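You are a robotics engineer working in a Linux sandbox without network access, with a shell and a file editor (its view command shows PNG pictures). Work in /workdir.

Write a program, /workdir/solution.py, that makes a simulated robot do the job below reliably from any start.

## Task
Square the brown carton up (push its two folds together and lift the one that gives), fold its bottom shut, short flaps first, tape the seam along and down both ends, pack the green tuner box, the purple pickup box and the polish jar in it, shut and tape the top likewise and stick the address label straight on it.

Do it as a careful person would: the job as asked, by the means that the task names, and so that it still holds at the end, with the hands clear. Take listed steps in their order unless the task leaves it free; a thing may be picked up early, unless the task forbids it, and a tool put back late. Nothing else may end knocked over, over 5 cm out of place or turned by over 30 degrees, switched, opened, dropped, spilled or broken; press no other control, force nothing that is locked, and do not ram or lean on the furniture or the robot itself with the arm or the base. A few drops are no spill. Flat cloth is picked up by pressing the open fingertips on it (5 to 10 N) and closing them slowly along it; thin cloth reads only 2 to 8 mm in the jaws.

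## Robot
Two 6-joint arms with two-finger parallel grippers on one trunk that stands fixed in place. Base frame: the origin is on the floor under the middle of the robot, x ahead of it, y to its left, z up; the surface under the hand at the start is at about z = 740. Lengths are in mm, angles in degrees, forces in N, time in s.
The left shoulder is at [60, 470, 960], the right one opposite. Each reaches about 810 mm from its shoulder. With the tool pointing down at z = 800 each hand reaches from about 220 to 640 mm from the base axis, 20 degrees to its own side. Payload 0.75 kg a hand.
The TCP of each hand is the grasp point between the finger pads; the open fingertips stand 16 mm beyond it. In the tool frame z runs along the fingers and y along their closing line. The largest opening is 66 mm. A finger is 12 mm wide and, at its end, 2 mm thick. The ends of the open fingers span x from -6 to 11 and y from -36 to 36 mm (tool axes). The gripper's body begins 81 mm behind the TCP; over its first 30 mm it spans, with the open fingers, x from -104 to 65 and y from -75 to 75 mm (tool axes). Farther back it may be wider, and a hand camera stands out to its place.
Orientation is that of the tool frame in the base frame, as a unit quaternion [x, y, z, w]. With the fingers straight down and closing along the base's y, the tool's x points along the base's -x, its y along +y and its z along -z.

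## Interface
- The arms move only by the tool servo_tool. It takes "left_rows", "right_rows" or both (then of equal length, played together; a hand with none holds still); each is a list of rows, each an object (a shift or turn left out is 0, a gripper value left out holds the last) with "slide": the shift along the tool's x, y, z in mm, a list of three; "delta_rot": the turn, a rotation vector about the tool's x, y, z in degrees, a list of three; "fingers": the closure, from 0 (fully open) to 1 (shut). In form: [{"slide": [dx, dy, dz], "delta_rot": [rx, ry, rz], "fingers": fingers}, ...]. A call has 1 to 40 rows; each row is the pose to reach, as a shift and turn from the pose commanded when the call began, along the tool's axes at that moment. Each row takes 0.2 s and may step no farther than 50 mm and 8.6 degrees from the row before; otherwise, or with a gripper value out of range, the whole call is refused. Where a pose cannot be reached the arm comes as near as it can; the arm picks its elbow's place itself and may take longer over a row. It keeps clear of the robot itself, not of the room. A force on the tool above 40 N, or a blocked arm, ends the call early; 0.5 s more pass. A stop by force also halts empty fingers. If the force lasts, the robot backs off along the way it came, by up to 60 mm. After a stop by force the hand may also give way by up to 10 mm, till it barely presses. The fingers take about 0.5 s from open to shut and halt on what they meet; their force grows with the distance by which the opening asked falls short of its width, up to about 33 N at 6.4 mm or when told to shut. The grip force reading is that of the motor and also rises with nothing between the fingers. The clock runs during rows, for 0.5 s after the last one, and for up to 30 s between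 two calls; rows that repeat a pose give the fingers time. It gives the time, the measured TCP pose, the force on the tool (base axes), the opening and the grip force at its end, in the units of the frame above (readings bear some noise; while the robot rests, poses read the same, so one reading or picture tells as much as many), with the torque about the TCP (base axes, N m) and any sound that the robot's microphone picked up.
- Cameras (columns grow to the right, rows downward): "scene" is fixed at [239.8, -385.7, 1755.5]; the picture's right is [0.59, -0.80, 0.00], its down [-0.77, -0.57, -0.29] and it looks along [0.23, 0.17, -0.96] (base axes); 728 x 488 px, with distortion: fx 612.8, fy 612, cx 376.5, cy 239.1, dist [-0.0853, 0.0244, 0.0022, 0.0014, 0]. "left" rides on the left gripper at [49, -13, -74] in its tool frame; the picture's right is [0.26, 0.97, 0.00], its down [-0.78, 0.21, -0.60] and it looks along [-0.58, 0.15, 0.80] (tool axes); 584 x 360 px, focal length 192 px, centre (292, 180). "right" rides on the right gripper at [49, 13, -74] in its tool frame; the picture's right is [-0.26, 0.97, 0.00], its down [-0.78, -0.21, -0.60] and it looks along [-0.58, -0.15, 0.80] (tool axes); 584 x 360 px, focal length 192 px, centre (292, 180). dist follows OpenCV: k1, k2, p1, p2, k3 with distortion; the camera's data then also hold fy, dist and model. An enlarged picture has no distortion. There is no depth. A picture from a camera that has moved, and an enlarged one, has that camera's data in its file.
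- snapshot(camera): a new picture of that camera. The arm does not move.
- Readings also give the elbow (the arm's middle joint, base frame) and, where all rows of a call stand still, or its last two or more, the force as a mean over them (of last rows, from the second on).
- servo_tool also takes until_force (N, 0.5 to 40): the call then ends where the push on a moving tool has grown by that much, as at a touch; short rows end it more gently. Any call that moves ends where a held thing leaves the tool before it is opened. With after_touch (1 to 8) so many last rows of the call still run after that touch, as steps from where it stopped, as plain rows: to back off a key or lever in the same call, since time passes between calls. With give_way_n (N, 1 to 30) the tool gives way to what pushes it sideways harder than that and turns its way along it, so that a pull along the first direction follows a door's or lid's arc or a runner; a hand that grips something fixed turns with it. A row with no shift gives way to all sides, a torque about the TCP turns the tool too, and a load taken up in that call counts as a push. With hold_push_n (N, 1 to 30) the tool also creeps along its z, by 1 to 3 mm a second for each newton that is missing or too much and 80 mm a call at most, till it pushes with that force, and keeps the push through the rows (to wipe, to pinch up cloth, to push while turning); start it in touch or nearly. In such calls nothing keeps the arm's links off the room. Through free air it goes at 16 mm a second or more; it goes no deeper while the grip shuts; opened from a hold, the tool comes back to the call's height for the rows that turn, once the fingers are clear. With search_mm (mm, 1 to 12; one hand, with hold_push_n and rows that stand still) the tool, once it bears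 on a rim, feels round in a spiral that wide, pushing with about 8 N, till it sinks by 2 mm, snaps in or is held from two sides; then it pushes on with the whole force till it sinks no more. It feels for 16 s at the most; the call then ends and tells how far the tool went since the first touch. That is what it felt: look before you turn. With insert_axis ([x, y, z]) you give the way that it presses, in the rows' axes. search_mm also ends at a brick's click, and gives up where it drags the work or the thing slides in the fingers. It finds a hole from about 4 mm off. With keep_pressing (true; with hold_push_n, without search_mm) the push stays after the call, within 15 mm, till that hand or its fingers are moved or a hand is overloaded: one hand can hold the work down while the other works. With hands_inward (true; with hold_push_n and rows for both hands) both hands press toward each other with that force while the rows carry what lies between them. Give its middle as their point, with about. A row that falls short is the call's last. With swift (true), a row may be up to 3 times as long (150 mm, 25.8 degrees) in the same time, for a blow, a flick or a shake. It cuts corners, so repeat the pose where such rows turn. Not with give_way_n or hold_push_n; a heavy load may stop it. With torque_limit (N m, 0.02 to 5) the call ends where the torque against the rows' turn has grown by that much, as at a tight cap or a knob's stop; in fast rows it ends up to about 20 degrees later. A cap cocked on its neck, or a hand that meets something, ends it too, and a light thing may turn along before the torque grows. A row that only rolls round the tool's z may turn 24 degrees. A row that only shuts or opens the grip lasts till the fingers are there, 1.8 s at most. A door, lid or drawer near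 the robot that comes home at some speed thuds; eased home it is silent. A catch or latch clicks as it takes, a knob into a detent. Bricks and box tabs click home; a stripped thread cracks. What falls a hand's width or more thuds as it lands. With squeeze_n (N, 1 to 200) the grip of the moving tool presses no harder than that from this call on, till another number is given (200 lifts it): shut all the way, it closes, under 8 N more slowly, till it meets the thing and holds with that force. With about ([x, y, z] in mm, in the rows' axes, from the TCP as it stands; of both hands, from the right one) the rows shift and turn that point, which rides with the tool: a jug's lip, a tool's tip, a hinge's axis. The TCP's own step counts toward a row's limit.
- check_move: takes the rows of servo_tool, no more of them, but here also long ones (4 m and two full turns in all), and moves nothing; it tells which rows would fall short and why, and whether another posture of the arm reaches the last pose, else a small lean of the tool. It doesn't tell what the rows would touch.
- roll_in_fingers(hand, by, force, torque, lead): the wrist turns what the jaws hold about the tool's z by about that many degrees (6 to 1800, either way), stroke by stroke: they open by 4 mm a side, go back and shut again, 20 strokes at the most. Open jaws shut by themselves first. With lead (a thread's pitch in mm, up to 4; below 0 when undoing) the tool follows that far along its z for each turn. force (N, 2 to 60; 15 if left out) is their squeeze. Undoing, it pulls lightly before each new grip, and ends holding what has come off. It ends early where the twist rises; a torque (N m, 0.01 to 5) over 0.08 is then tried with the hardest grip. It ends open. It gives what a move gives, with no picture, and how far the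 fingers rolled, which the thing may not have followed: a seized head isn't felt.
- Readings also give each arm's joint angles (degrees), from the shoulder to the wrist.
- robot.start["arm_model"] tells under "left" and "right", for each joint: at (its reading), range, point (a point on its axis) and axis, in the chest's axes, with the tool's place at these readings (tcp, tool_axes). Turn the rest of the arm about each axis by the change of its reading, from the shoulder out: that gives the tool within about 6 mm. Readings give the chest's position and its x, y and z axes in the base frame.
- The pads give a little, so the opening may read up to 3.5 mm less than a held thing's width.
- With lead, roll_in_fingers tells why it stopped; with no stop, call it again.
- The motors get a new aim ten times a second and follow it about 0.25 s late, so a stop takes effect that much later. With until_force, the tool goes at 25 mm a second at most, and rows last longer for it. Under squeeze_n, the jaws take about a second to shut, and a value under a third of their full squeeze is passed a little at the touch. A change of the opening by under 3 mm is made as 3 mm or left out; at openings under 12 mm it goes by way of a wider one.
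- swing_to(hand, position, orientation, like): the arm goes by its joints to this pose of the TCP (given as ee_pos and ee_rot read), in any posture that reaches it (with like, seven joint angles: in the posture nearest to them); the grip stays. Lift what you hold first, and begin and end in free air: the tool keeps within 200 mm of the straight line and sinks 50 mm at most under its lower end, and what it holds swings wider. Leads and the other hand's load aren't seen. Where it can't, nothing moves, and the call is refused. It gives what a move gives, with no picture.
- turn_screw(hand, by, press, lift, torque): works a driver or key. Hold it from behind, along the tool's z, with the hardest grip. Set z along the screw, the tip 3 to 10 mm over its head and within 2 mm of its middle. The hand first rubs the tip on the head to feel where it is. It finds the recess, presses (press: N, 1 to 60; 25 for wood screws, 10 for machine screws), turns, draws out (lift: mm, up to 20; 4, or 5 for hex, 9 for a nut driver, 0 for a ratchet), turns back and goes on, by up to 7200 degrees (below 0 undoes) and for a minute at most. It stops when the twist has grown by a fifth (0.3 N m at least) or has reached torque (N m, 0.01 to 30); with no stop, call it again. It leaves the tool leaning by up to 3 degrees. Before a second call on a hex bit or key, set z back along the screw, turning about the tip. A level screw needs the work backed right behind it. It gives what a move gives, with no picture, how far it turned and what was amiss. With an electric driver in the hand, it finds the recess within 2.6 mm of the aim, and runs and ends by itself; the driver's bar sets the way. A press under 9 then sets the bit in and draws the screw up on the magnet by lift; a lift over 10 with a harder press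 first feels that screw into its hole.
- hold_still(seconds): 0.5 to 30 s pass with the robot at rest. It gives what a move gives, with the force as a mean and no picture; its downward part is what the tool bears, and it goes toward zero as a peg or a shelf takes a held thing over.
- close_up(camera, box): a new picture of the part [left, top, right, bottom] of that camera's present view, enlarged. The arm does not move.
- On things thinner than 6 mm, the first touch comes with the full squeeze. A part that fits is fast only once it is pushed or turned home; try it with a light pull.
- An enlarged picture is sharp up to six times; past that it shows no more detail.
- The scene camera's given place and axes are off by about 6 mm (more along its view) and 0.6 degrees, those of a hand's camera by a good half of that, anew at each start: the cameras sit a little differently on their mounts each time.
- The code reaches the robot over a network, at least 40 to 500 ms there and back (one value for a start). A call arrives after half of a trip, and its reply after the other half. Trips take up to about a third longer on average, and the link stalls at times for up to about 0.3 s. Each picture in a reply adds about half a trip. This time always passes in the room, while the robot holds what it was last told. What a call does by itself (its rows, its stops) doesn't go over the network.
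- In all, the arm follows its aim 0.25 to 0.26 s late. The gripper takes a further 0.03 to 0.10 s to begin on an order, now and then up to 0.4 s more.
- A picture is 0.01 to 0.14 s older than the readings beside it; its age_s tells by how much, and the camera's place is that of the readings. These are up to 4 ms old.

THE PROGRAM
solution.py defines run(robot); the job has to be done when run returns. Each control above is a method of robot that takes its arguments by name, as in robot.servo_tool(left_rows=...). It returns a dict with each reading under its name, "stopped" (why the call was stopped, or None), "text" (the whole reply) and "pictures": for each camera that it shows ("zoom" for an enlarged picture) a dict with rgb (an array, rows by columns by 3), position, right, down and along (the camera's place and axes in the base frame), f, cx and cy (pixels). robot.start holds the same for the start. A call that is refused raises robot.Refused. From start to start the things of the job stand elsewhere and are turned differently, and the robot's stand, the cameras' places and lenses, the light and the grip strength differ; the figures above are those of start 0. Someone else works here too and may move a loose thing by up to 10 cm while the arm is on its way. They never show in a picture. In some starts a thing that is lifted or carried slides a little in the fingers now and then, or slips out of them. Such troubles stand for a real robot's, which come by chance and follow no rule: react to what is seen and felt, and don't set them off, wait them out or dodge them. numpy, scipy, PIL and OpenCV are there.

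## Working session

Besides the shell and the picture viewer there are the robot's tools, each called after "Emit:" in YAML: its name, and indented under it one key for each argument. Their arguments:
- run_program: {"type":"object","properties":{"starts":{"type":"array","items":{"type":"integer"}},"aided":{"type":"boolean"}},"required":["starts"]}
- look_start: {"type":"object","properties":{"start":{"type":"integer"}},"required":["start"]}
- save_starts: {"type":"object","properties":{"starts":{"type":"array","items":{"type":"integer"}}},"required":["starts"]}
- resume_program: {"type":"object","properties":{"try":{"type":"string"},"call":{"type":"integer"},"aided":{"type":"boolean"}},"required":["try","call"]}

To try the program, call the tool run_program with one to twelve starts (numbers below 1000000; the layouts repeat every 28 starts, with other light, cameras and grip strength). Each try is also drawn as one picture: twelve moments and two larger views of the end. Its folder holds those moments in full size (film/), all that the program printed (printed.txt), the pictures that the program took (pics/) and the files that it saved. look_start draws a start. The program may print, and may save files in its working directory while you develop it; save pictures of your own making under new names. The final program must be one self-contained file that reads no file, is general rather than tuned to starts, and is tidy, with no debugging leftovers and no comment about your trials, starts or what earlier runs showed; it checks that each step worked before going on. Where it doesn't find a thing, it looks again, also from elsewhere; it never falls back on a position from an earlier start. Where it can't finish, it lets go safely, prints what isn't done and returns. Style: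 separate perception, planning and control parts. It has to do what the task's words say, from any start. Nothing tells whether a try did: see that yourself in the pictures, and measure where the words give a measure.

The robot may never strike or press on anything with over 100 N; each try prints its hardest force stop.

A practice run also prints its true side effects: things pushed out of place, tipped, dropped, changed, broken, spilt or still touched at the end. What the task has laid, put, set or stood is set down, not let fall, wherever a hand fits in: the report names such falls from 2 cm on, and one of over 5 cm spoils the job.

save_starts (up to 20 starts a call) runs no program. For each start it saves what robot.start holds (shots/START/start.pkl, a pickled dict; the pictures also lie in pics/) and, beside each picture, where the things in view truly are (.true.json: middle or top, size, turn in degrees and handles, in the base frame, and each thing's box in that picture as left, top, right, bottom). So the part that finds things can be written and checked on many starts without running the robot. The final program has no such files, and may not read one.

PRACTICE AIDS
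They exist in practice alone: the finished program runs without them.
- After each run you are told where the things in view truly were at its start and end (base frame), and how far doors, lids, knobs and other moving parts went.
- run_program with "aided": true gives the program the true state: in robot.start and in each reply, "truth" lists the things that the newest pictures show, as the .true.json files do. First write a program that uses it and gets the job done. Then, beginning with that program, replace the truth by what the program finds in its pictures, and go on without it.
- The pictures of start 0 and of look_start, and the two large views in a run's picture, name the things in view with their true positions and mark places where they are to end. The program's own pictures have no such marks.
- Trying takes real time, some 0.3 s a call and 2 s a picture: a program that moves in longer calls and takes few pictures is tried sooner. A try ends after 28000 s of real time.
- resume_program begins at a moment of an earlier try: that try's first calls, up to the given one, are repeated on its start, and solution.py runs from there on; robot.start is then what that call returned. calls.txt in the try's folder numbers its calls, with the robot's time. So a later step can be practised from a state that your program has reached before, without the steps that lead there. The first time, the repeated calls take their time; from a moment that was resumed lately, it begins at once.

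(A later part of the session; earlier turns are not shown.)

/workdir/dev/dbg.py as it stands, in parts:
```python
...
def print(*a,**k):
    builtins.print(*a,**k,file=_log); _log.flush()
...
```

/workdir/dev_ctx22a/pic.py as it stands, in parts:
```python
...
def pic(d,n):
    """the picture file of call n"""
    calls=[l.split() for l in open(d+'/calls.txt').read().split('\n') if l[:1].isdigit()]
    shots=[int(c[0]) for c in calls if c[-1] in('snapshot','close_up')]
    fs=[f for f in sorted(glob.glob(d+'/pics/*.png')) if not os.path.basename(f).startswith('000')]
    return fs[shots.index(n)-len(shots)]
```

```bash
cd /workdir && cat dev/mv.py; sed -n 284,289p runs/105_start232/calls.txt | cut -c1-400; cat runs/105_start232/notes.txt | cut -c1-400 | tail -30; cat dev/dbg.py | head -120
```

```text
import sys,pickle,os
d,a,b=sys.argv[1],int(sys.argv[2]),int(sys.argv[3])
exec(open('/workdir/dev/base.py').read())
np.set_printoptions(precision=0,suppress=True,linewidth=200)
with open(d+'/moves.pkl','rb') as f:
    try:
        while True:
            m=pickle.load(f)
            if a<=m['n']<=b:
                W,A=forward(m['h'],m['want']),forward(m['h'],m['q']); print(m['n'],m['h'][0],'tip',apply(A,(0,0,16)),'lag',W[:3,3]-A[:3,3],'turn %.0f'%gap(W,A)[1],'F',m['F'],'w %.0f'%m['w'],'q',m['q'],'x',100*A[:3,0])
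    except EOFError: pass
284 498.6 s servo_tool
285 499.8 s servo_tool
286 509.1 s servo_tool
287 513.3 s servo_tool
288 514.5 s servo_tool
289 522.5 s servo_tool
import pickle, time, sys, builtins, base64, traceback
np.set_printoptions(precision=1, suppress=True, linewidth=200)
_log=open('log.txt','w')
def print(*a,**k):
    builtins.print(*a,**k,file=_log); _log.flush()
def I(v): return ','.join('%d'%round(x) for x in v)
BY_START={}; RESUME=None; STAGES=[]; TRUTH={}; JOB=None; VERBOSE=False
_notes=open('notes.txt','w')
_states=open('states.pkl','wb')
STOPS_SEEN=[]
class Proxy:
    def __init__(s,robot): s._r=robot; s.start=robot.start; s.n=0; s.Refused=getattr(robot,'Refused',KeyError)
    def __getattr__(s,k):
        f=getattr(s._r,k)
        def g(*a,**kw):
            r=f(*a,**kw); s.n+=1
            t=r.get('truth',[]); t=t if isinstance(t,list) else t.get('things',[])
            for x in t: TRUTH[x['name'].replace('brown carton ','').replace(' flap','')]=dict(x,n=s.n)
            if r.get('stopped'):
                print('   !%d %s'%(s.n,r['stopped'][:230]),'<',' '.join(f.name for f in traceback.extract_stack()[::-1][2:8] if f.name not in('g','_d','drive','play','move')))
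                if 'force' in r['stopped']:
                    STOPS_SEEN.append(s.n)
                    if len([n for n in STOPS_SEEN if n>s.n-12])==4: raise Trouble('dev: force stops')
            for l in r['text'].split('\n'):
                if l.startswith('heard'): (l.replace('rip','').replace('snap','').strip(', ')!='heard:') and print('   ',s.n,l[:60])
                elif k in('servo_tool','swing_to') and l.strip() and not re.match(r'(left|right)(_| joints allow)|t:|chest|stop',l): print('   note',s.n,l[:200])
            return r
        return g
def truth(tag='',fresh=True,cam='scene'):
    n0=JOB.rig.robot.n-(0 if fresh else 6)
    if fresh: JOB.rig.robot.snapshot(camera=cam)
    T={k:t for k,t in TRUTH.items() if t['n']>n0}; g=lambda n: '%d'%T[n]['now'] if n in T else '-'; o=[]
    if 'brown carton' in T: t=T['brown carton']; o.append('C %s y%s t%s'%(I(t['centre']),t.get('yaw'),t.get('tilt')))
    o.append('wall '+(g('right wall') if 'right wall' in T else g('left wall')))
    for e in ('bottom','top'):
        v=[g('%s %s'%(k,e)) for k in ('left','right','front','back')]
        if any(x not in '-0' for x in v): o.append(e[0].upper()+'lrfb '+','.join(v))
    print('     ~',tag,'; '.join(o))
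def show(tag='',*hands):
    rig=JOB.rig; r=rig.reply; s='[%s] #%d t=%.0f'%(tag,rig.robot.n,r['t'])
    for h in hands or HANDS:
        A=rig.arm[h]
        s+=' | %s %s lag %s F %s w %.0f'%(h[0].upper(),I(apply(A.at,(0,0,16))),I(A.lag),I(A.force),A.width)+(' q '+I(A.q) if margin(A.q)<15 or A.q[2]<45 else '')
    print(s)
def zoom(P,half,cam='scene'):
    v=JOB.sight.view(cam); u=v.project(np.asarray(P,float)); T=v.pose(); h=max(30,half*v.f[0]/max(30,(P-T[:3,3])@T[:3,2])); H,W=v.rgb.shape[:2]; h=min(h,H/2); w=h*W/H
    x,y=np.clip(u[0],w,W-w),np.clip(u[1],h,H-h); JOB.rig.robot.close_up(camera=cam,box=[int(x-w),int(y-h),int(x+w),int(y+h)])
TRUE={'tape gun':'red tape gun','flat carton':'brown carton'}
def err(t):
    x=TRUTH.get(TRUE.get(t.name,t.name))
    if x is None or t.values is None: return '?'
    p=np.array(x['centre'][:2],float); y=x['yaw']+(90 if t.name in('flat carton','label feeder') else 0)
    if t.name=='tape gun': p=p+(rz(y)@vec(36,8,0))[:2]
    return I([*(t.values[:2]-p),0 if 'jar' in t.name else wrapped(t.values[2]-y,180)])
_locate=locate
def locate(views,thing,middle,reach):
    ok=_locate(views,thing,middle,reach)
    if not ok or VERBOSE: print('   locate #%d'%JOB.rig.robot.n,thing.name,ok,err(thing))
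    return ok
def dump(name):
    j=JOB; d={k:v for k,v in j.__dict__.items() if k not in('rig','sight','things','views')}
    import io
    st=dict(name=name,n=j.rig.robot.n,arms={h:a.__dict__ for h,a in j.rig.arm.items()},optics=j.sight.optics.__dict__,things={k:(t.values,t.z) for k,t in j.things.items()},job=freeze(d),truth=TRUTH)
    pickle.dump(st,_states); _states.flush()
def freeze(x):
    if isinstance(x,dict): return {k:freeze(v) for k,v in x.items()}
    if isinstance(x,list): return [freeze(v) for v in x]
    if type(x).__name__ in('Block','Carton'): return ('obj',type(x).__name__,x.__dict__)
    return x
def thaw(x):
    if isinstance(x,dict): return {k:thaw(v) for k,v in x.items()}
    if isinstance(x,list): return [thaw(v) for v in x]
    if isinstance(x,tuple) and len(x)==3 and isinstance(x[0],str) and x[0]=='obj':
        o=object.__new__(globals()[x[1]]); o.__dict__.update(x[2]); return o
    return x
def restore(robot,st):
    global JOB
    JOB=j=Job(Proxy(robot))
    if st:
        for h in HANDS: j.rig.arm[h].__dict__.update(st['arms'][h])
        j.sight.optics.__dict__.update(st['optics']); j.__dict__.update(thaw(st['job'])); TRUTH.update(st['truth']); j.rig.robot.n=st['n']
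        for k,(v,z) in st['things'].items(): j.things[k].values,j.things[k].z=v,z
    return j
def run(robot):
    j=restore(robot,pickle.loads(base64.b64decode(RESUME)) if RESUME else None)
    for name in BY_START.get(tuple(robot.start['left_ee_pos']),STAGES):
        t=time.process_time()
        try: (globals()[name](j) if name.startswith('x_') else getattr(j,name)())
        except Exception as e:
            print('FAILED',name,'#%d'%j.rig.robot.n,repr(e),' < '.join('%s:%d'%(f.name,f.lineno) for f in traceback.extract_tb(e.__traceback__)[::-1][:5])); truth('end'); show('end')
            builtins.print('FAILED',name,repr(e))
            if type(robot).__name__=='Mock': raise
            return
        if name=='survey': print('  err',' '.join('%s %s'%(k[:5],err(t)) for k,t in j.things.items() if 'carton' not in k),'carton',true_carton(),'|',j.rig.arm['left'].offset,j.rig.arm['right'].offset)
        truth('%s done #%d t=%.0f cpu %.0f:'%(name,j.rig.robot.n+1,j.rig.reply['t'],time.process_time()-t)); dump(name)
_moves=open('moves.pkl','wb'); _drive=Rig.drive
def _d(self,joints,*a,**k):
    r=_drive(self,joints,*a,**k)
    for h in joints:
        A=self.arm[h]
        if not r['stopped']: pickle.dump(dict(h=h,want=A.want,drag=A.drag,q=A.q,read=A.read,cmd=A.order(A.want,A.drag,A.push),push=A.push,F=A.force,w=A.width,n=self.robot.n,step=joints[h][-1]-joints[h][-2] if len(joints[h])>1 else 0*A.want),_moves); _moves.flush()
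    return r
Rig.drive=_d

def true_carton():
    t=TRUTH.get('brown carton'); c=JOB.carton
    if t is None or t['n']<JOB.rig.robot.n-4: return '?'
    p=np.array(t['centre'],float); yaw=t['yaw']+90
    w=TRUTH.get('right wall') or TRUTH.get('left wall'); a=w['now']
    if c.z!=Carton.LYING: p=p+rz(yaw)@vec(88.5*np.sin(np.radians(a)),-85*np.cos(np.radians(a)),0)*(1 if c.z==Carton.BOTTOM_UP else -1)
    return I([*(c.values[:2]-p[:2]),wrapped(c.values[2]-yaw,180),c.values[3]-a])
_fit_carton=fit_carton; LAST=[]
def fit_carton(*a,**k):
    r=_fit_carton(*a,**k); LAST.append('%.2f'%r[1]); return r
_see=Job.see_carton
def see(self,*a,**k):
    LAST.clear()
    try: return _see(self,*a,**k)
    finally: print('   see #%d'%self.rig.robot.n,*LAST,I(self.carton.values),'err',true_carton())
Job.see_carton=see
```

```bash
cd /workdir && cat tmp/sheet.py; for s in 227 232 237 239; do echo == $s; tail -12 runs/105_start$s/log.txt | cut -c1-250; ls runs/105_start$s/pics | grep png | tail -14 | tr '\n' ' '; done; python3 dev/mv.py runs/105_start227 564 572;  python3 dev/mv.py runs/105_start239 636 643
```

```text
import sys
exec(open('/workdir/dev/pic.py').read())
from PIL import Image, ImageDraw
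def sheet(items,cols=2,w=584,out='/workdir/tmp/m.jpg'):
    ims=[]
    for it in items:
        d,n=it[:2]; f=pic('/workdir/runs/'+d,n); im=Image.open(f).convert('RGB')
        if len(it)>2: im=im.crop(it[2])
        im=im.resize((w,int(im.height*w/im.width)),Image.LANCZOS); ImageDraw.Draw(im).text((4,4),'%s #%d'%(d,n),fill=(255,255,0)); ims.append(im)
    h=max(i.height for i in ims); rows=(len(ims)+cols-1)//cols
    S=Image.new('RGB',(cols*w,rows*h))
    for i,im in enumerate(ims): S.paste(im,((i%cols)*w,(i//cols)*h))
    S.save(out,quality=88)
== 227
  gun #565 U-36 147,-2,-63 phi 39 lag -7,-3,-11 w 24
plan reach the tape gun 5 0.1
   !569 stopped in row 40 (right hand): the held thing left the tool; the commanded pose is now the measured one < travel carry return_gun lay_tape
    569 heard: thud
   locate #574 tape gun False -78,96,-69
   locate #575 tape gun False -78,96,-69
   locate #577 tape gun False -78,96,-69
   locate #578 tape gun False -78,96,-69
  LOST tape gun 577,-611,1006
FAILED tape #580 Trouble('no way to reach the tape gun') best:1097 < best:2757 < plan_gun:1452 < pick_gun:2281 < return_gun:2315
     ~ end C 516,-165,792 y-48.0 t90; wall 87; Blrfb -,89,90,90; Tlrfb 90,90,90,89
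[end] #581 t=1044 | L 439,-116,914 lag 3,2,-10 F -1,1,0 w 0 | R 489,-527,1040 lag 1,0,2 F 15,0,5 w 66
542_right.png 549_scene.png 551_left.png 552_scene.png 564_scene.png 566_left.png 567_right.png 568_scene.png 604_right.png 605_scene.png 607_right.png 608_scene.png 610_right.png 611_scene.png == 232
    287 heard: thud
   locate #291 tape gun False -97,30,-34
   locate #292 tape gun False -97,30,-34
   locate #294 tape gun False -97,30,-34
   locate #295 tape gun False -97,30,-34
   locate #297 tape gun False -97,30,-34
   locate #298 tape gun False -97,30,-34
   locate #300 tape gun False -97,30,-34
   locate #301 tape gun False -97,30,-34
FAILED tape #301 Trouble('the tape gun is not to be seen') look_for:1751 < find_fallen:1754 < carry:1732 < g:2748 < return_gun:2308
     ~ end C 293,-231,876 y-64.0 t90; wall 91; Blrfb 90,90,90,90; Tlrfb -,0,0,2
[end] #302 t=536 | L 409,-111,993 lag -1,2,-6 F -1,1,-1 w 0 | R 221,-137,1127 lag 0,-1,3 F 4,9,4 w 66
282_scene.png 296_scene.png 298_left.png 299_right.png 300_scene.png 319_right.png 320_scene.png 322_right.png 323_scene.png 325_right.png 326_scene.png 328_right.png 329_scene.png 330_scene.png == 237
    299 heard: thud
   locate #304 tape gun False 40,56,22
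   locate #305 tape gun False 40,56,22
   locate #307 tape gun False 40,56,22
   locate #308 tape gun False 40,56,22
   locate #310 tape gun False 40,56,22
   locate #311 tape gun False 40,56,22
   locate #313 tape gun False 40,56,22
   locate #314 tape gun False 40,56,22
FAILED tape #314 Trouble('the tape gun is not to be seen') look_for:1751 < find_fallen:1754 < carry:1732 < g:2748 < return_gun:2308
     ~ end C 320,-246,876 y-53.0 t90; wall 90; Blrfb 90,90,90,90; Tlrfb 0,-,0,2
[end] #315 t=602 | L 408,-109,998 lag 1,1,-12 F -2,2,0 w 0 q 47,49,37,43,66,-63 | R 201,-169,1127 lag 0,-2,3 F 0,2,-7 w 66
296_scene.png 308_scene.png 310_left.png 311_right.png 312_scene.png 334_right.png 335_scene.png 337_right.png 338_scene.png 340_right.png 341_scene.png 343_right.png 344_scene.png 345_scene.png == 239
    641 heard: thud
   locate #645 tape gun False 68,53,-34
   locate #646 tape gun False 68,53,-34
   locate #648 tape gun False 68,53,-34
   locate #649 tape gun False 68,53,-34
   locate #651 tape gun False 68,53,-34
   locate #652 tape gun False 68,53,-34
   locate #654 tape gun False 68,53,-34
   locate #655 tape gun False 68,53,-34
FAILED tape #655 Trouble('the tape gun is not to be seen') look_for:1751 < find_fallen:1754 < carry:1732 < g:2748 < return_gun:2308
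     ~ end C 505,-167,792 y-56.0 t90; wall 89; Blrfb -,89,90,90; Tlrfb 90,90,90,90
[end] #656 t=1156 | L 441,-116,911 lag 3,1,-7 F 1,0,0 w 0 | R 233,-178,1128 lag 0,-1,2 F 0,1,-6 w 66
642_scene.png 656_scene.png 658_left.png 659_right.png 660_scene.png 679_right.png 680_scene.png 682_right.png 683_scene.png 685_right.png 686_scene.png 688_right.png 689_scene.png 690_scene.png 564 r tip [339. -61. 946.] lag [  4.  -3. -12.] turn 2 F [-9. 12. 12.] w 24 q [ 76.  17. 109. -74.  54.  70.] x [-26. -73. -63.]
565 r tip [333. -55. 935.] lag [  6.  -4. -11.] turn 2 F [-8. -1.  7.] w 24 q [ 77.  19. 108. -75.  55.  71.] x [-24. -76. -61.]
566 r tip [325. -44. 935.] lag [-0.  5. -1.] turn 0 F [ -0. -13.  -3.] w 23 q [ 78.  21. 103. -71.  59.  68.] x [-27. -76. -59.]
567 r tip [ 335.  -55. 1067.] lag [-1.  3.  4.] turn 1 F [ -0.  -0. -11.] w 23 q [ 77.  10.  93. -61.  67.  43.] x [-26. -77. -58.]
568 l tip [ 439. -115.  906.] lag [ 3.  1. -2.] turn 0 F [-1.  1. -5.] w 0 q [ 45.  52.  54.  64.  47. -85.] x [  4.  50. -87.]
570 r tip [ 645. -625.  887.] lag [ -5.   2. -21.] turn 2 F [-12.   4.   3.] w 0 q [-22.  31.  87.  43.  30. 117.] x [72. 12. 69.]
572 r tip [ 639. -623.  867.] lag [ 1. -0. -2.] turn 0 F [ 2. -0.  4.] w 66 q [-22.  33.  87.  43.  30. 117.] x [74. 12. 66.]
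636 r tip [314. -26. 946.] lag [0. 4. 1.] turn 1 F [-1. 18. -4.] w 23 q [ 81.  29.  85. -59.  75.  52.] x [-40. -80. -44.]
637 r tip [299.  -3. 960.] lag [ 1.  2. -3.] turn 0 F [ -1. -16.  -5.] w 23 q [ 83.  31.  78. -57.  78.  49.] x [-40. -80. -45.]
638 r tip [ 315.  -25. 1074.] lag [1. 1. 1.] turn 0 F [  1.   1. -10.] w 23 q [ 80.  21.  71. -53.  84.  35.] x [-42. -77. -48.]
639 l tip [ 441. -115.  904.] lag [ 2.  0. -0.] turn 0 F [-0.  2. -6.] w 0 q [ 45.  53.  52.  63.  49. -84.] x [  5.  50. -87.]
642 r tip [ 485. -686.  871.] lag [-0.  0. -0.] turn 0 F [ 2. -3. -5.] w 66 q [-38.  15. 126. 105.  27.  51.] x [61. -5. 79.]
643 r tip [ 264. -121. 1003.] lag [0. 1. 3.] turn 1 F [ 1. -0. -6.] w 66 q [ 60.  -4. 105.  -0.  61.  -2.] x [-44. -84. -32.]
```

View /workdir/runs/105_start232/film.png

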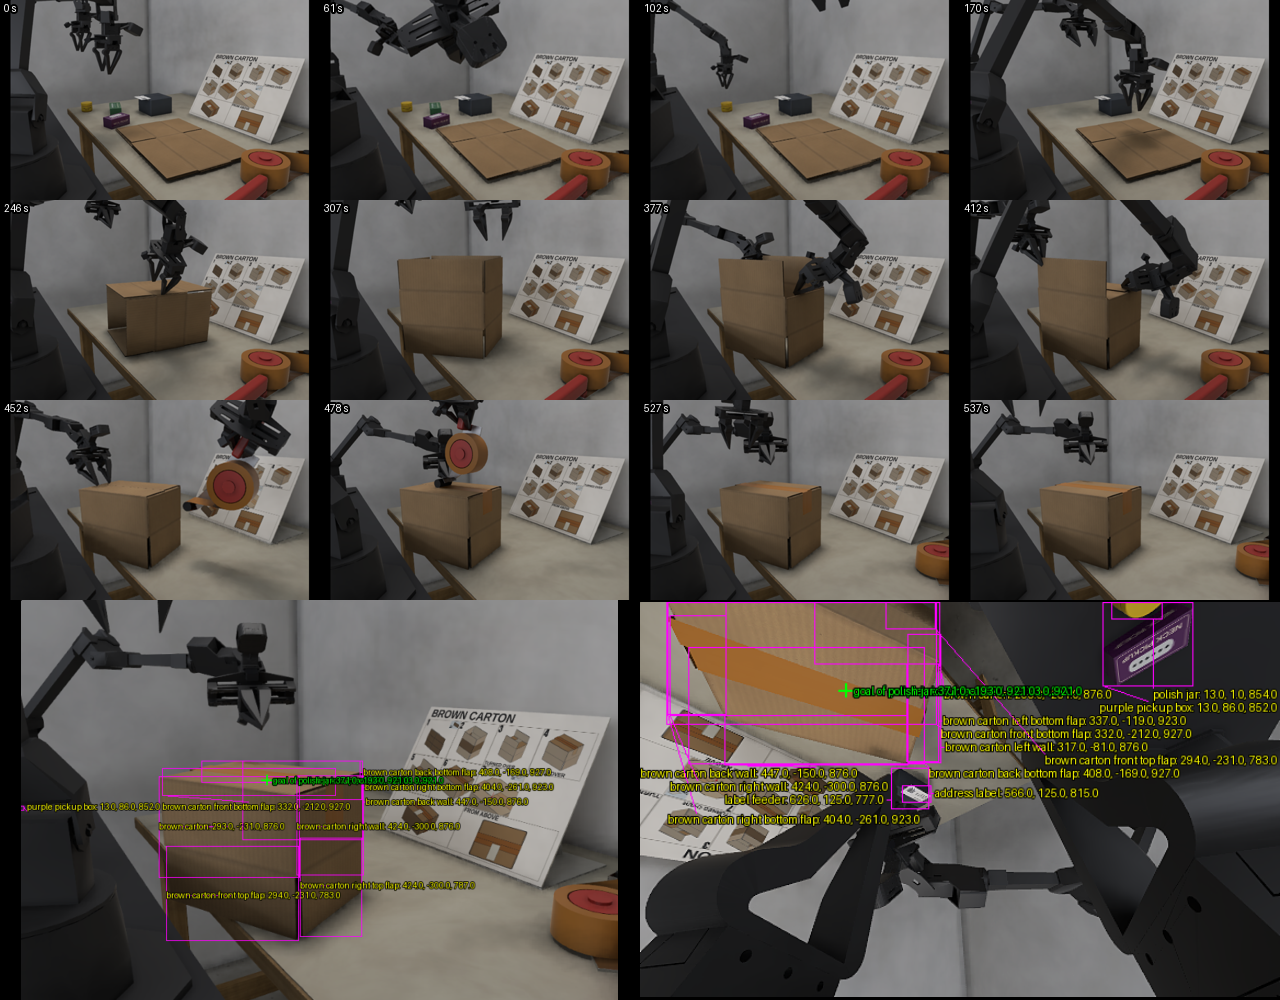

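```bash
cd /workdir && grep -H "left the tool" runs/*/log.txt | sed -E 's/runs\/([0-9]+_start[0-9]+)\/log.txt: +!([0-9]+) stopped in row ([0-9]+) \(([a-z]+) hand\).*one/\1 #\2 r\3 \4/' | grep -v "turn_over\|roll \|flatten\|fold_\|spread\|bend_back\|label" | cut -c1-120 | tail -70; ls runs | sed 's/_.*//' | uniq -c | tail -22 | tr '\n' ' '
```

```text
runs/038_start4/log.txt:[a45] t=183 STOP row 8 (right hand): the held thing left the tool; the commanded  | R 501,-200,9
055_start44 #36 r6 left
056_start44 #36 r5 left
056_start44 #48 r5 left
runs/063_start32/log.txt:   !233 stopped in row 10 (left hand): the held thing left the tool; the commanded pose 
runs/078_start44/log.txt:   !36 stopped in row 5 (left hand): the held thing left the tool; the commanded pose i
runs/079_start18/log.txt:   !58 stopped in row 6 (left hand): the held thing left the tool; the commanded pose i
runs/079_start9/log.txt:   !537 stopped in row 4 (right hand): the held thing left the tool; the commanded pose 
runs/086_start44/log.txt:   !71 stopped in row 6 (left hand): the held thing left the tool; the commanded pose i
091_start18 #71 r7 left
091_start44 #60 r5 left
093_start15 #480 r9 right
093_start15 #494 r8 right
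093_start15 #508 r11 right
093_start28 #60 r6 left
093_start8 #270 r14 right
094_start15 #490 r1 right
099_start50 #69 r10 left
105_start227 #569 r40 right < travel carry return_gun lay_tape
105_start232 #287 r15 right < travel carry return_gun lay_tape
105_start237 #299 r19 right < travel carry return_gun lay_tape
105_start239 #64 r8 left < lift pick store
105_start239 #81 r7 left < lift pick store
105_start239 #641 r5 right < travel carry return_gun lay_tape
      1 084       1 085       8 086       1 087       1 088       1 089       1 090       8 091       1 092      10 093       1 094       1 095       1 096      10 097       1 098      10 099       1 100       1 101       1 102       1 103      10 104      12 105 
```

```bash
cd /workdir && sed -n 130,232p dev/job.py; cat dev/shape.py | grep -n -i "gun\|roll\|handle\|strip"
```

```text
                continue
            thing.values[2] = turn + wrapped(thing.values[2] - turn, 180) * (thing.name in BOXES)
            if gap(before, thing.frame)[0] > 20 or gap(before, thing.frame)[1] > 15:
                continue
            T = thing.frame @ grasp
            if not rig.lower(hand, *(above(T, height) for height in (70, 45, 22, 0))):
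                options = [o for o in options if gap(o[0], grasp)[1] > 12]
                rig.move(hand, above(T))
                continue
            rig.grip(hand, 1)
            length, width, height = thing.size
            if self.holds(hand, height):
                thing.lay((length, height, width))
            self.held[hand] = apply(inv(grasp), item_points(*thing.size))
            if self.lift(hand, thing.size[1], way_up(hand, T, self.held[hand], blocks)):
                thing.lay(thing.size)
                return option
            rig.move(hand, above(T))
            self.find_fallen(hand, thing, thing.values[:2])
        raise Trouble('the %s could not be taken up' % thing.name)

    def lift(self, hand, width, path):
        """Lifts the shut fingers; tells whether they hold a thing of this width. If not, they let go of what they have."""
        rig = self.rig
        self.taken[hand] = rig.goal(hand)
        if self.holds(hand, width) and not rig.move(hand, *path, mm=12)['stopped'] and self.holds(hand, width):
            return True
        if rig.arm[hand].width > 3:
            rig.move(hand, self.taken[hand], mm=12)
        self.release(hand, 0)
        return False

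    def release(self, hand, closure):
        arm = self.rig.arm[hand]
        arm.load, arm.point, self.held[hand], self.taken[hand] = [], vec(0, 0, 16), None, None
        self.rig.grip(hand, closure)
        arm.bias[:] = 0

    def put(self, hand, T, closure=0.0):
        """Sets the held thing down from above, lets go and lifts the hand."""
        rig, start = self.rig, self.rig.goal(hand)
        rig.trim(hand)
        for height, step in ((12, 20), (-2, 5)):
            if rig.arm[hand].width > 3:
                rig.move(hand, shifted(T, height * Z), mm=step)
        self.release(hand, closure)
        rig.move(hand, shifted(T, max(start[2, 3] - T[2, 3], 60) * Z), mm=15)

    def store(self, thing, spot):
        """Sets a thing on the robot's platform, where both hands reach it."""
        for _ in range(TRIES):
            grasp, _ = self.pick('left', thing, grasps_of(thing.name) + [(g, cost + 3) for g, cost in grasps_of(thing.name, (-45, 45))])
            upright = pose(grasp[:3, 3], jaws_level(grasp[:3, :3]))
            turns = [t - heading(grasp[:3, 1]) for t in (90, 270)]
            turn = best(turns, lambda t: pick_cost('left', place(*spot, t, SHELF) @ upright, [POST]), 'reach the platform')
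            T = place(*spot, turn, SHELF) @ upright
            if self.carry('left', thing, thing.size[1], shifted(T, 60 * Z), [T]):
                self.put('left', T)
                thing.values, thing.z = vec(*spot, turn), SHELF
                return
        raise Trouble('the %s keeps slipping' % thing.name)

    def clear_table(self):
        """Makes room for the carton: the things that are to be packed wait on the platform."""
        waiting = list(ITEMS)
        for spot in STORE:
            room = {name: min(pick_cost('left', self.things[name].frame @ g, self.blocks(name)) + cost for g, cost in grasps_of(name))
                    for name in waiting}
            waiting.sort(key=room.get)
            self.store(self.things[waiting.pop(0)], spot)

    def face(self, hand, azimuth, down, avoid=()):
        """Takes a hand to where its camera sees the carton, as nearly along this way as there is room."""
        middle, blocks = self.carton.frame[:3, 3], self.blocks() + list(avoid)
        options = [(looking(hand, middle, azimuth + a, down + b, 500 + c), abs(a) / 50 + abs(b) / 30 + abs(c) / 200)
                   for a in (-30, -15, 0, 15, 30) for b in (-10, 0, 10) for c in (-120, -60, 0, 60, 120)]
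        T, _ = best(options, lambda o: o[1] + strain(hand, o[:1]) + shortfall(clearance(o[:1], blocks), 60, 30), 'watch the carton')
        self.travel(hand, T)

    def watch(self, *hands):
        """Takes hands out of the way, to where they see the carton from their own side."""
        for hand in hands:
            self.face(hand, -80 * SIDE[hand], 42)

    def see_carton(self, flaps=3.0, others=()):
        """Finds the carton anew, and tells whether it is where it was thought to be; others are what else it may be like."""
        before, free = self.carton, [h for h in HANDS if h not in self.busy]
        for attempt in range(3):
            if attempt == 1:
                self.watch(*free)
            views = [self.look_at(h, before.frame[:3, 3], 450) if attempt == 2 and h in free else self.sight.view(h) for h in HANDS]
            views += [self.sight.view('scene')]
            carton, agreement = fit_carton(views, before, flaps)
            if agreement < 0.7:
                views = [view for view in views if view.camera not in self.busy]
                guess = max((search_carton(views, c, 144, 35) for c in (before, *others)), key=lambda c: shown_area(views, c))
                carton, agreement = max((fit_carton(views, c, flaps) for c in (before, guess)), key=lambda pair: pair[1])
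            if agreement > 0.55:
                self.things['carton'], self.views = carton, views
                shift, turn = gap(carton.frame, before.frame)
                return attempt == 0 and shift < 20 and turn < 10
        raise Trouble('the carton is not to be seen')

38:            for a, b, length in zip(ends, np.roll(ends, -1, axis=0), (WIDTH, LENGTH) * 2)]
112:HANDLE = cuboid((129, 18, 29), (-125, -24, 0))
113:ROLL = cylinder(52.5, -23, 25, 24) + (0, 1.5, 0)
114:ROLLER = vec(105.0, -63.5, 0)
115:ON_ROLLER = cylinder(12, -23, 25, 12) + ROLLER
116:STRIP = np.array([(x, y, z) for x, y in ((47, 23), (46, 22), (95, -70), (94, -71)) for z in (-23, 25)], float)
117:GUN = np.vstack([cylinder(54, -29, 29, 8), lattice((94, 118), (-74, -38), (-29, 29)), lattice((-193, -130), (-33, -11), (-18, 18))])
177:def level(azimuth, down, roll=0.0):
178:    """Tool axes with the fingers pointing this way and the jaws level, the camera under them; then rolled."""
179:    return aim(direction(azimuth, down), direction(azimuth + 90)) @ rz(roll)
```

```bash
cd /workdir && for s in 093_start15 093_start8 094_start15; do echo == $s; grep -B5 -A8 "left the tool" runs/$s/log.txt | cut -c1-200 | head -44; done; ls -d runs/097* runs/099* runs/093* runs/091* | tr '\n' ' '
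```

```text
== 093_start15
     ~  C 505,-165,792 y-58.0 t90; wall 87; Blrfb 89,89,90,90; Tlrfb 90,90,90,90
     ~ close_flaps done #470 t=831 cpu 10: C 505,-165,792 y-58.0 t90; wall 87; Blrfb 89,89,90,90; Tlrfb 90,90,90,90
   see #474 0.94 433,-211,32,92,90,92,90,91 err 5,-2,0,5
plan steady the carton (80 140 30 0) 0.9
plan reach the tape gun 5 0.1
   !480 stopped in row 9 (right hand): the held thing left the tool; the commanded pose is now the measured one
[put] #485 t=862 | R 478,-686,844 lag 0,2,-7 F 0,0,-6 w 66
plan reach the tape gun 5 0.2
plan reach the tape gun 5 0.4
   !494 stopped in row 8 (right hand): the held thing left the tool; the commanded pose is now the measured one
[put] #499 t=880 | R 461,-661,825 lag 0,0,-5 F 1,-1,-5 w 66
plan reach the tape gun 5 0.4
plan reach the tape gun 0 0.0
   !508 stopped in row 11 (right hand): the held thing left the tool; the commanded pose is now the measured one
   !512 stopped in row 2 (right hand): the force on the tool passed its limit at 40 N (the readings are from after the stop); the commanded pose is now the measured one
[put] #514 t=901 | R 460,-688,872 lag -2,-4,-6 F -1,0,-7 w 7
plan reach the tape gun 0 0.1
plan reach the tape gun 0 0.0
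FAILED tape #519 Trouble('the tape gun could not be taken up') take_gun:2211 < g:2640 < lay_tape:2344 < tape:2360 < run:2600
     ~ end C 505,-165,792 y-58.0 t90; wall 87; Blrfb -,89,90,90; Tlrfb 90,90,90,90
[end] #520 t=907 | L 378,-140,853 lag 8,-2,-1 F 2,-7,16 w 46 | R 465,-769,865 lag 1,-1,-2 F -7,11,0 w 52
== 093_start8
  gun #262 U-1 143,2,-11 phi 56 lag 0,-2,1 w 22
  gun #263 U-1 134,2,-15 phi 59 lag 4,0,-1 w 22 rip
  gun #264 U-1 131,3,-51 phi 56 lag 5,0,4 w 22 rip
  gun #265 U-1 131,3,-52 phi 44 lag 5,0,5 w 22 snap
plan reach the tape gun 0 0.1
   !270 stopped in row 14 (right hand): the held thing left the tool; the commanded pose is now the measured one
    270 heard: thud
   !275 stopped in row 2 (right hand): the force on the tool passed its limit at 40 N (the readings are from after the stop); the commanded pose is now the measured one
[put] #276 t=491 | R 500,-557,860 lag -1,1,-6 F -1,2,-6 w 6
   see #282 0.93 385,-206,37,89,90,91,90,91 err 2,4,1,0
  TAPE True R 41,42,42,44,47,45,44,3,0 L 75,76,75,73,75,73,58,0,-1 T min 58
     ~ tape done #287 t=505 cpu 3: C 310,-261,876 y-54.0 t90; wall 88; Blrfb 90,90,90,90
plan turn the carton ov (2.52 (390 -140 12) ((385,-206,852 -1 0) (385,-203,852 -0.965 0) (386, 2.5
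   see #293 0.84 384,-207,35,87,90,91,90,91 err 1,3,-1,-1
== 094_start15
[505.0, -672.0, 783.0] 3 -4.0 30.9
[z35] #486 t=856 | R 476,-682,785 lag 1,-2,3 F 8,-7,-13 w 22
[504.0, -672.0, 798.0] 3 -4.0 30.8
[z50] #488 t=858 | R 476,-682,803 lag 1,-2,0 F 0,0,-6 w 28
[488.0, -687.0, 769.0] 0 -4.0 0.0
   !490 stopped in row 1 (right hand): the held thing left the tool; the commanded pose is now the measured one
[z70] #491 t=859 | R 477,-682,808 lag 0,0,0 F -2,1,0 w 0
[488.0, -687.0, 769.0] 0 -4.0 23.9
[z90] #493 t=862 | R 480,-686,855 lag -3,2,-12 F 0,2,-6 w 0
[488.0, -687.0, 769.0] 0 -4.0 24.1
[z110] #495 t=864 | R 480,-687,874 lag -2,3,-10 F 1,1,-7 w 0
[488.0, -687.0, 769.0] 0 -4.0 24.3
     ~ x_gun done #497 t=864 cpu 1: C 506,-165,792 y-58.0 t90; wall 87; Blrfb -,-,-,90; Tlrfb 90,90,90,90
runs/091_start10 runs/091_start12 runs/091_start18 runs/091_start19 runs/091_start20 runs/091_start44 runs/091_start5 runs/091_start9 runs/093_start11 runs/093_start13 runs/093_start14 runs/093_start15 runs/093_start28 runs/093_start3 runs/093_start44 runs/093_start5 runs/093_start7 runs/093_start8 runs/097_start17 runs/097_start21 runs/097_start22 runs/097_start23 runs/097_start24 runs/097_start25 runs/097_start26 runs/097_start27 runs/097_start56 runs/097_start6 runs/099_start16 runs/099_start29 runs/099_start30 runs/099_start31 runs/099_start35 runs/099_start42 runs/099_start43 runs/099_start50 runs/099_start54 runs/099_start84 
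```

```bash
cd /workdir && cat dev/t9.py; cat tmp/ld.py; cat runs/105_start232/printed.txt | head; python3 - <<'E'
exec(open('/workdir/dev/pic.py').read())
print(open('/workdir/dev/pic.py').read())
E
```

```text
import os,sys; os.chdir('/workdir/tmp')
exec(open('/workdir/solution.py').read())
from builtins import print
np.set_printoptions(precision=0,suppress=True)
LAY=pickle.load(open('layouts.pkl','rb'))
def blocks_of(L):
    T=things_of_the_job(); out=[]
    for k in ('tape gun','label feeder','leaflet'): T[k].values=np.array(LAY[L][k],float); out+=T[k].blocks
    return out
def tr(f,*a):
    try: return f(*a)
    except Trouble as e: return 'NO '+str(e)
def kept(path):
    out=[]
    with open(path,'rb') as f:
        try:
            while True:
                ws,extra=pickle.load(f); vs=[]
                for w in ws:
                    v=object.__new__(View); v.__dict__.update(w); v.optics=Optics(); v.optics.__dict__.update(w['optics']); v.scores={}
                    l=np.log(cv2.GaussianBlur(v.rgb.astype(np.float32),(0,0),0.7)+6); v.tones=np.dstack([l[...,0]-l[...,1],l[...,2]-l[...,1],l[...,1]]); vs.append(v)
                out.append((vs,*extra))
        except EOFError: return out
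def draw(v,sets,P=None,half=90,k=4):
    im=cv2.resize(v.rgb[...,::-1],None,fx=k,fy=k,interpolation=cv2.INTER_CUBIC); im=np.ascontiguousarray((255*(im/255.)**0.75).astype(np.uint8))
    for solids,c in sets:
        for s in solids:
            px=(v.project(s)+.5)*k-.5; cv2.polylines(im,[np.round(px[hull(px)]).astype(np.int32)],True,c,1)
    if P is None: return im
    u=(v.project(P)*k).astype(int); h=half*k; im=cv2.copyMakeBorder(im,h,h,h,h,0); u=np.clip(u,0,(im.shape[1]-2*h,im.shape[0]-2*h)); return im[u[1]:u[1]+2*h,u[0]:u[0]+2*h]
def why(hand,path,flip=0):
    path=path[:1]+route(path[0],path[1:],40,10)
    first=postures(hand,path[0]); qs=follow(hand,path,first[flip]) if first else None
    if qs is None: return 'far'
    P=np.vstack([apply(T,hand_points()) for T in path])
    v={'J%d:'%(i+1):np.minimum(qs[:,i]-LOW[i],HIGH[i]-qs[:,i]).min() for i in range(6)}
    v.update(elb=qs[:,2].min()-18,fold=160-qs[:,2].max(),w=np.abs(qs[:,4]).min()-4,pl=PLATFORM.distance(P).min()-8,po=POST.distance(P).min(),st=60-np.abs(np.diff(qs,axis=0)).max())
    k=min(v,key=v.get); return '%s%d'%(k,v[k])+('/%d'%qs[:,2].min() if qs[:,2].min()<62 else '')
exec(sys.argv[1])
import json,glob
from PIL import Image
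def pk(f):
    o=[]
    with open(f,'rb') as h:
        try:
            while True: o.append(pickle.load(h))
        except EOFError: return o
def load(d,upto=10**9):
    d='/workdir/runs/'+d; sts=pk(d+'/states.pkl'); mv=pk(d+'/moves.pkl'); op=Optics(); op.__dict__.update(copy.deepcopy(sts[0]['optics']))
    calls=[l.split() for l in open(d+'/calls.txt').read().split('\n') if l[:1].isdigit()]
    shots=[int(c[0]) for c in calls if c[-1] in('snapshot','close_up')]
    fs=[f for f in sorted(glob.glob(d+'/pics/*.png')) if not os.path.basename(f).startswith('000')]
    V={}
    class R: pass
    for n,f in zip(shots[-len(fs):],fs):
        if n>upto: break
        cam=os.path.basename(f)[4:-4]
        if cam not in('left','right','scene'): continue
        p=json.load(open(f[:-4]+'.json')); p['rgb']=np.array(Image.open(f).convert('RGB'))
        rig=R(); rig.arm={}
        for h in HANDS:
            m=[x for x in mv if x['h']==h and x['n']<n][-1]; a=Arm(h); a.read=m['read']; a.offset=m['q']-m['read']; a.width=m['w']; rig.arm[h]=a
        rig.robot=R(); rig.robot.snapshot=lambda camera,p=p:{'pictures':{camera:p}}
        s=Sight(rig); s.optics=op; V[n]=s.view(cam)
    return V,op,sts
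FAILED tape Trouble('the tape gun is not to be seen')
import glob,re,os
def pic(d,n):
    """the picture file of call n"""
    calls=[l.split() for l in open(d+'/calls.txt').read().split('\n') if l[:1].isdigit()]
    shots=[int(c[0]) for c in calls if c[-1] in('snapshot','close_up')]
    fs=[f for f in sorted(glob.glob(d+'/pics/*.png')) if not os.path.basename(f).startswith('000')]
    return fs[shots.index(n)-len(shots)]
```

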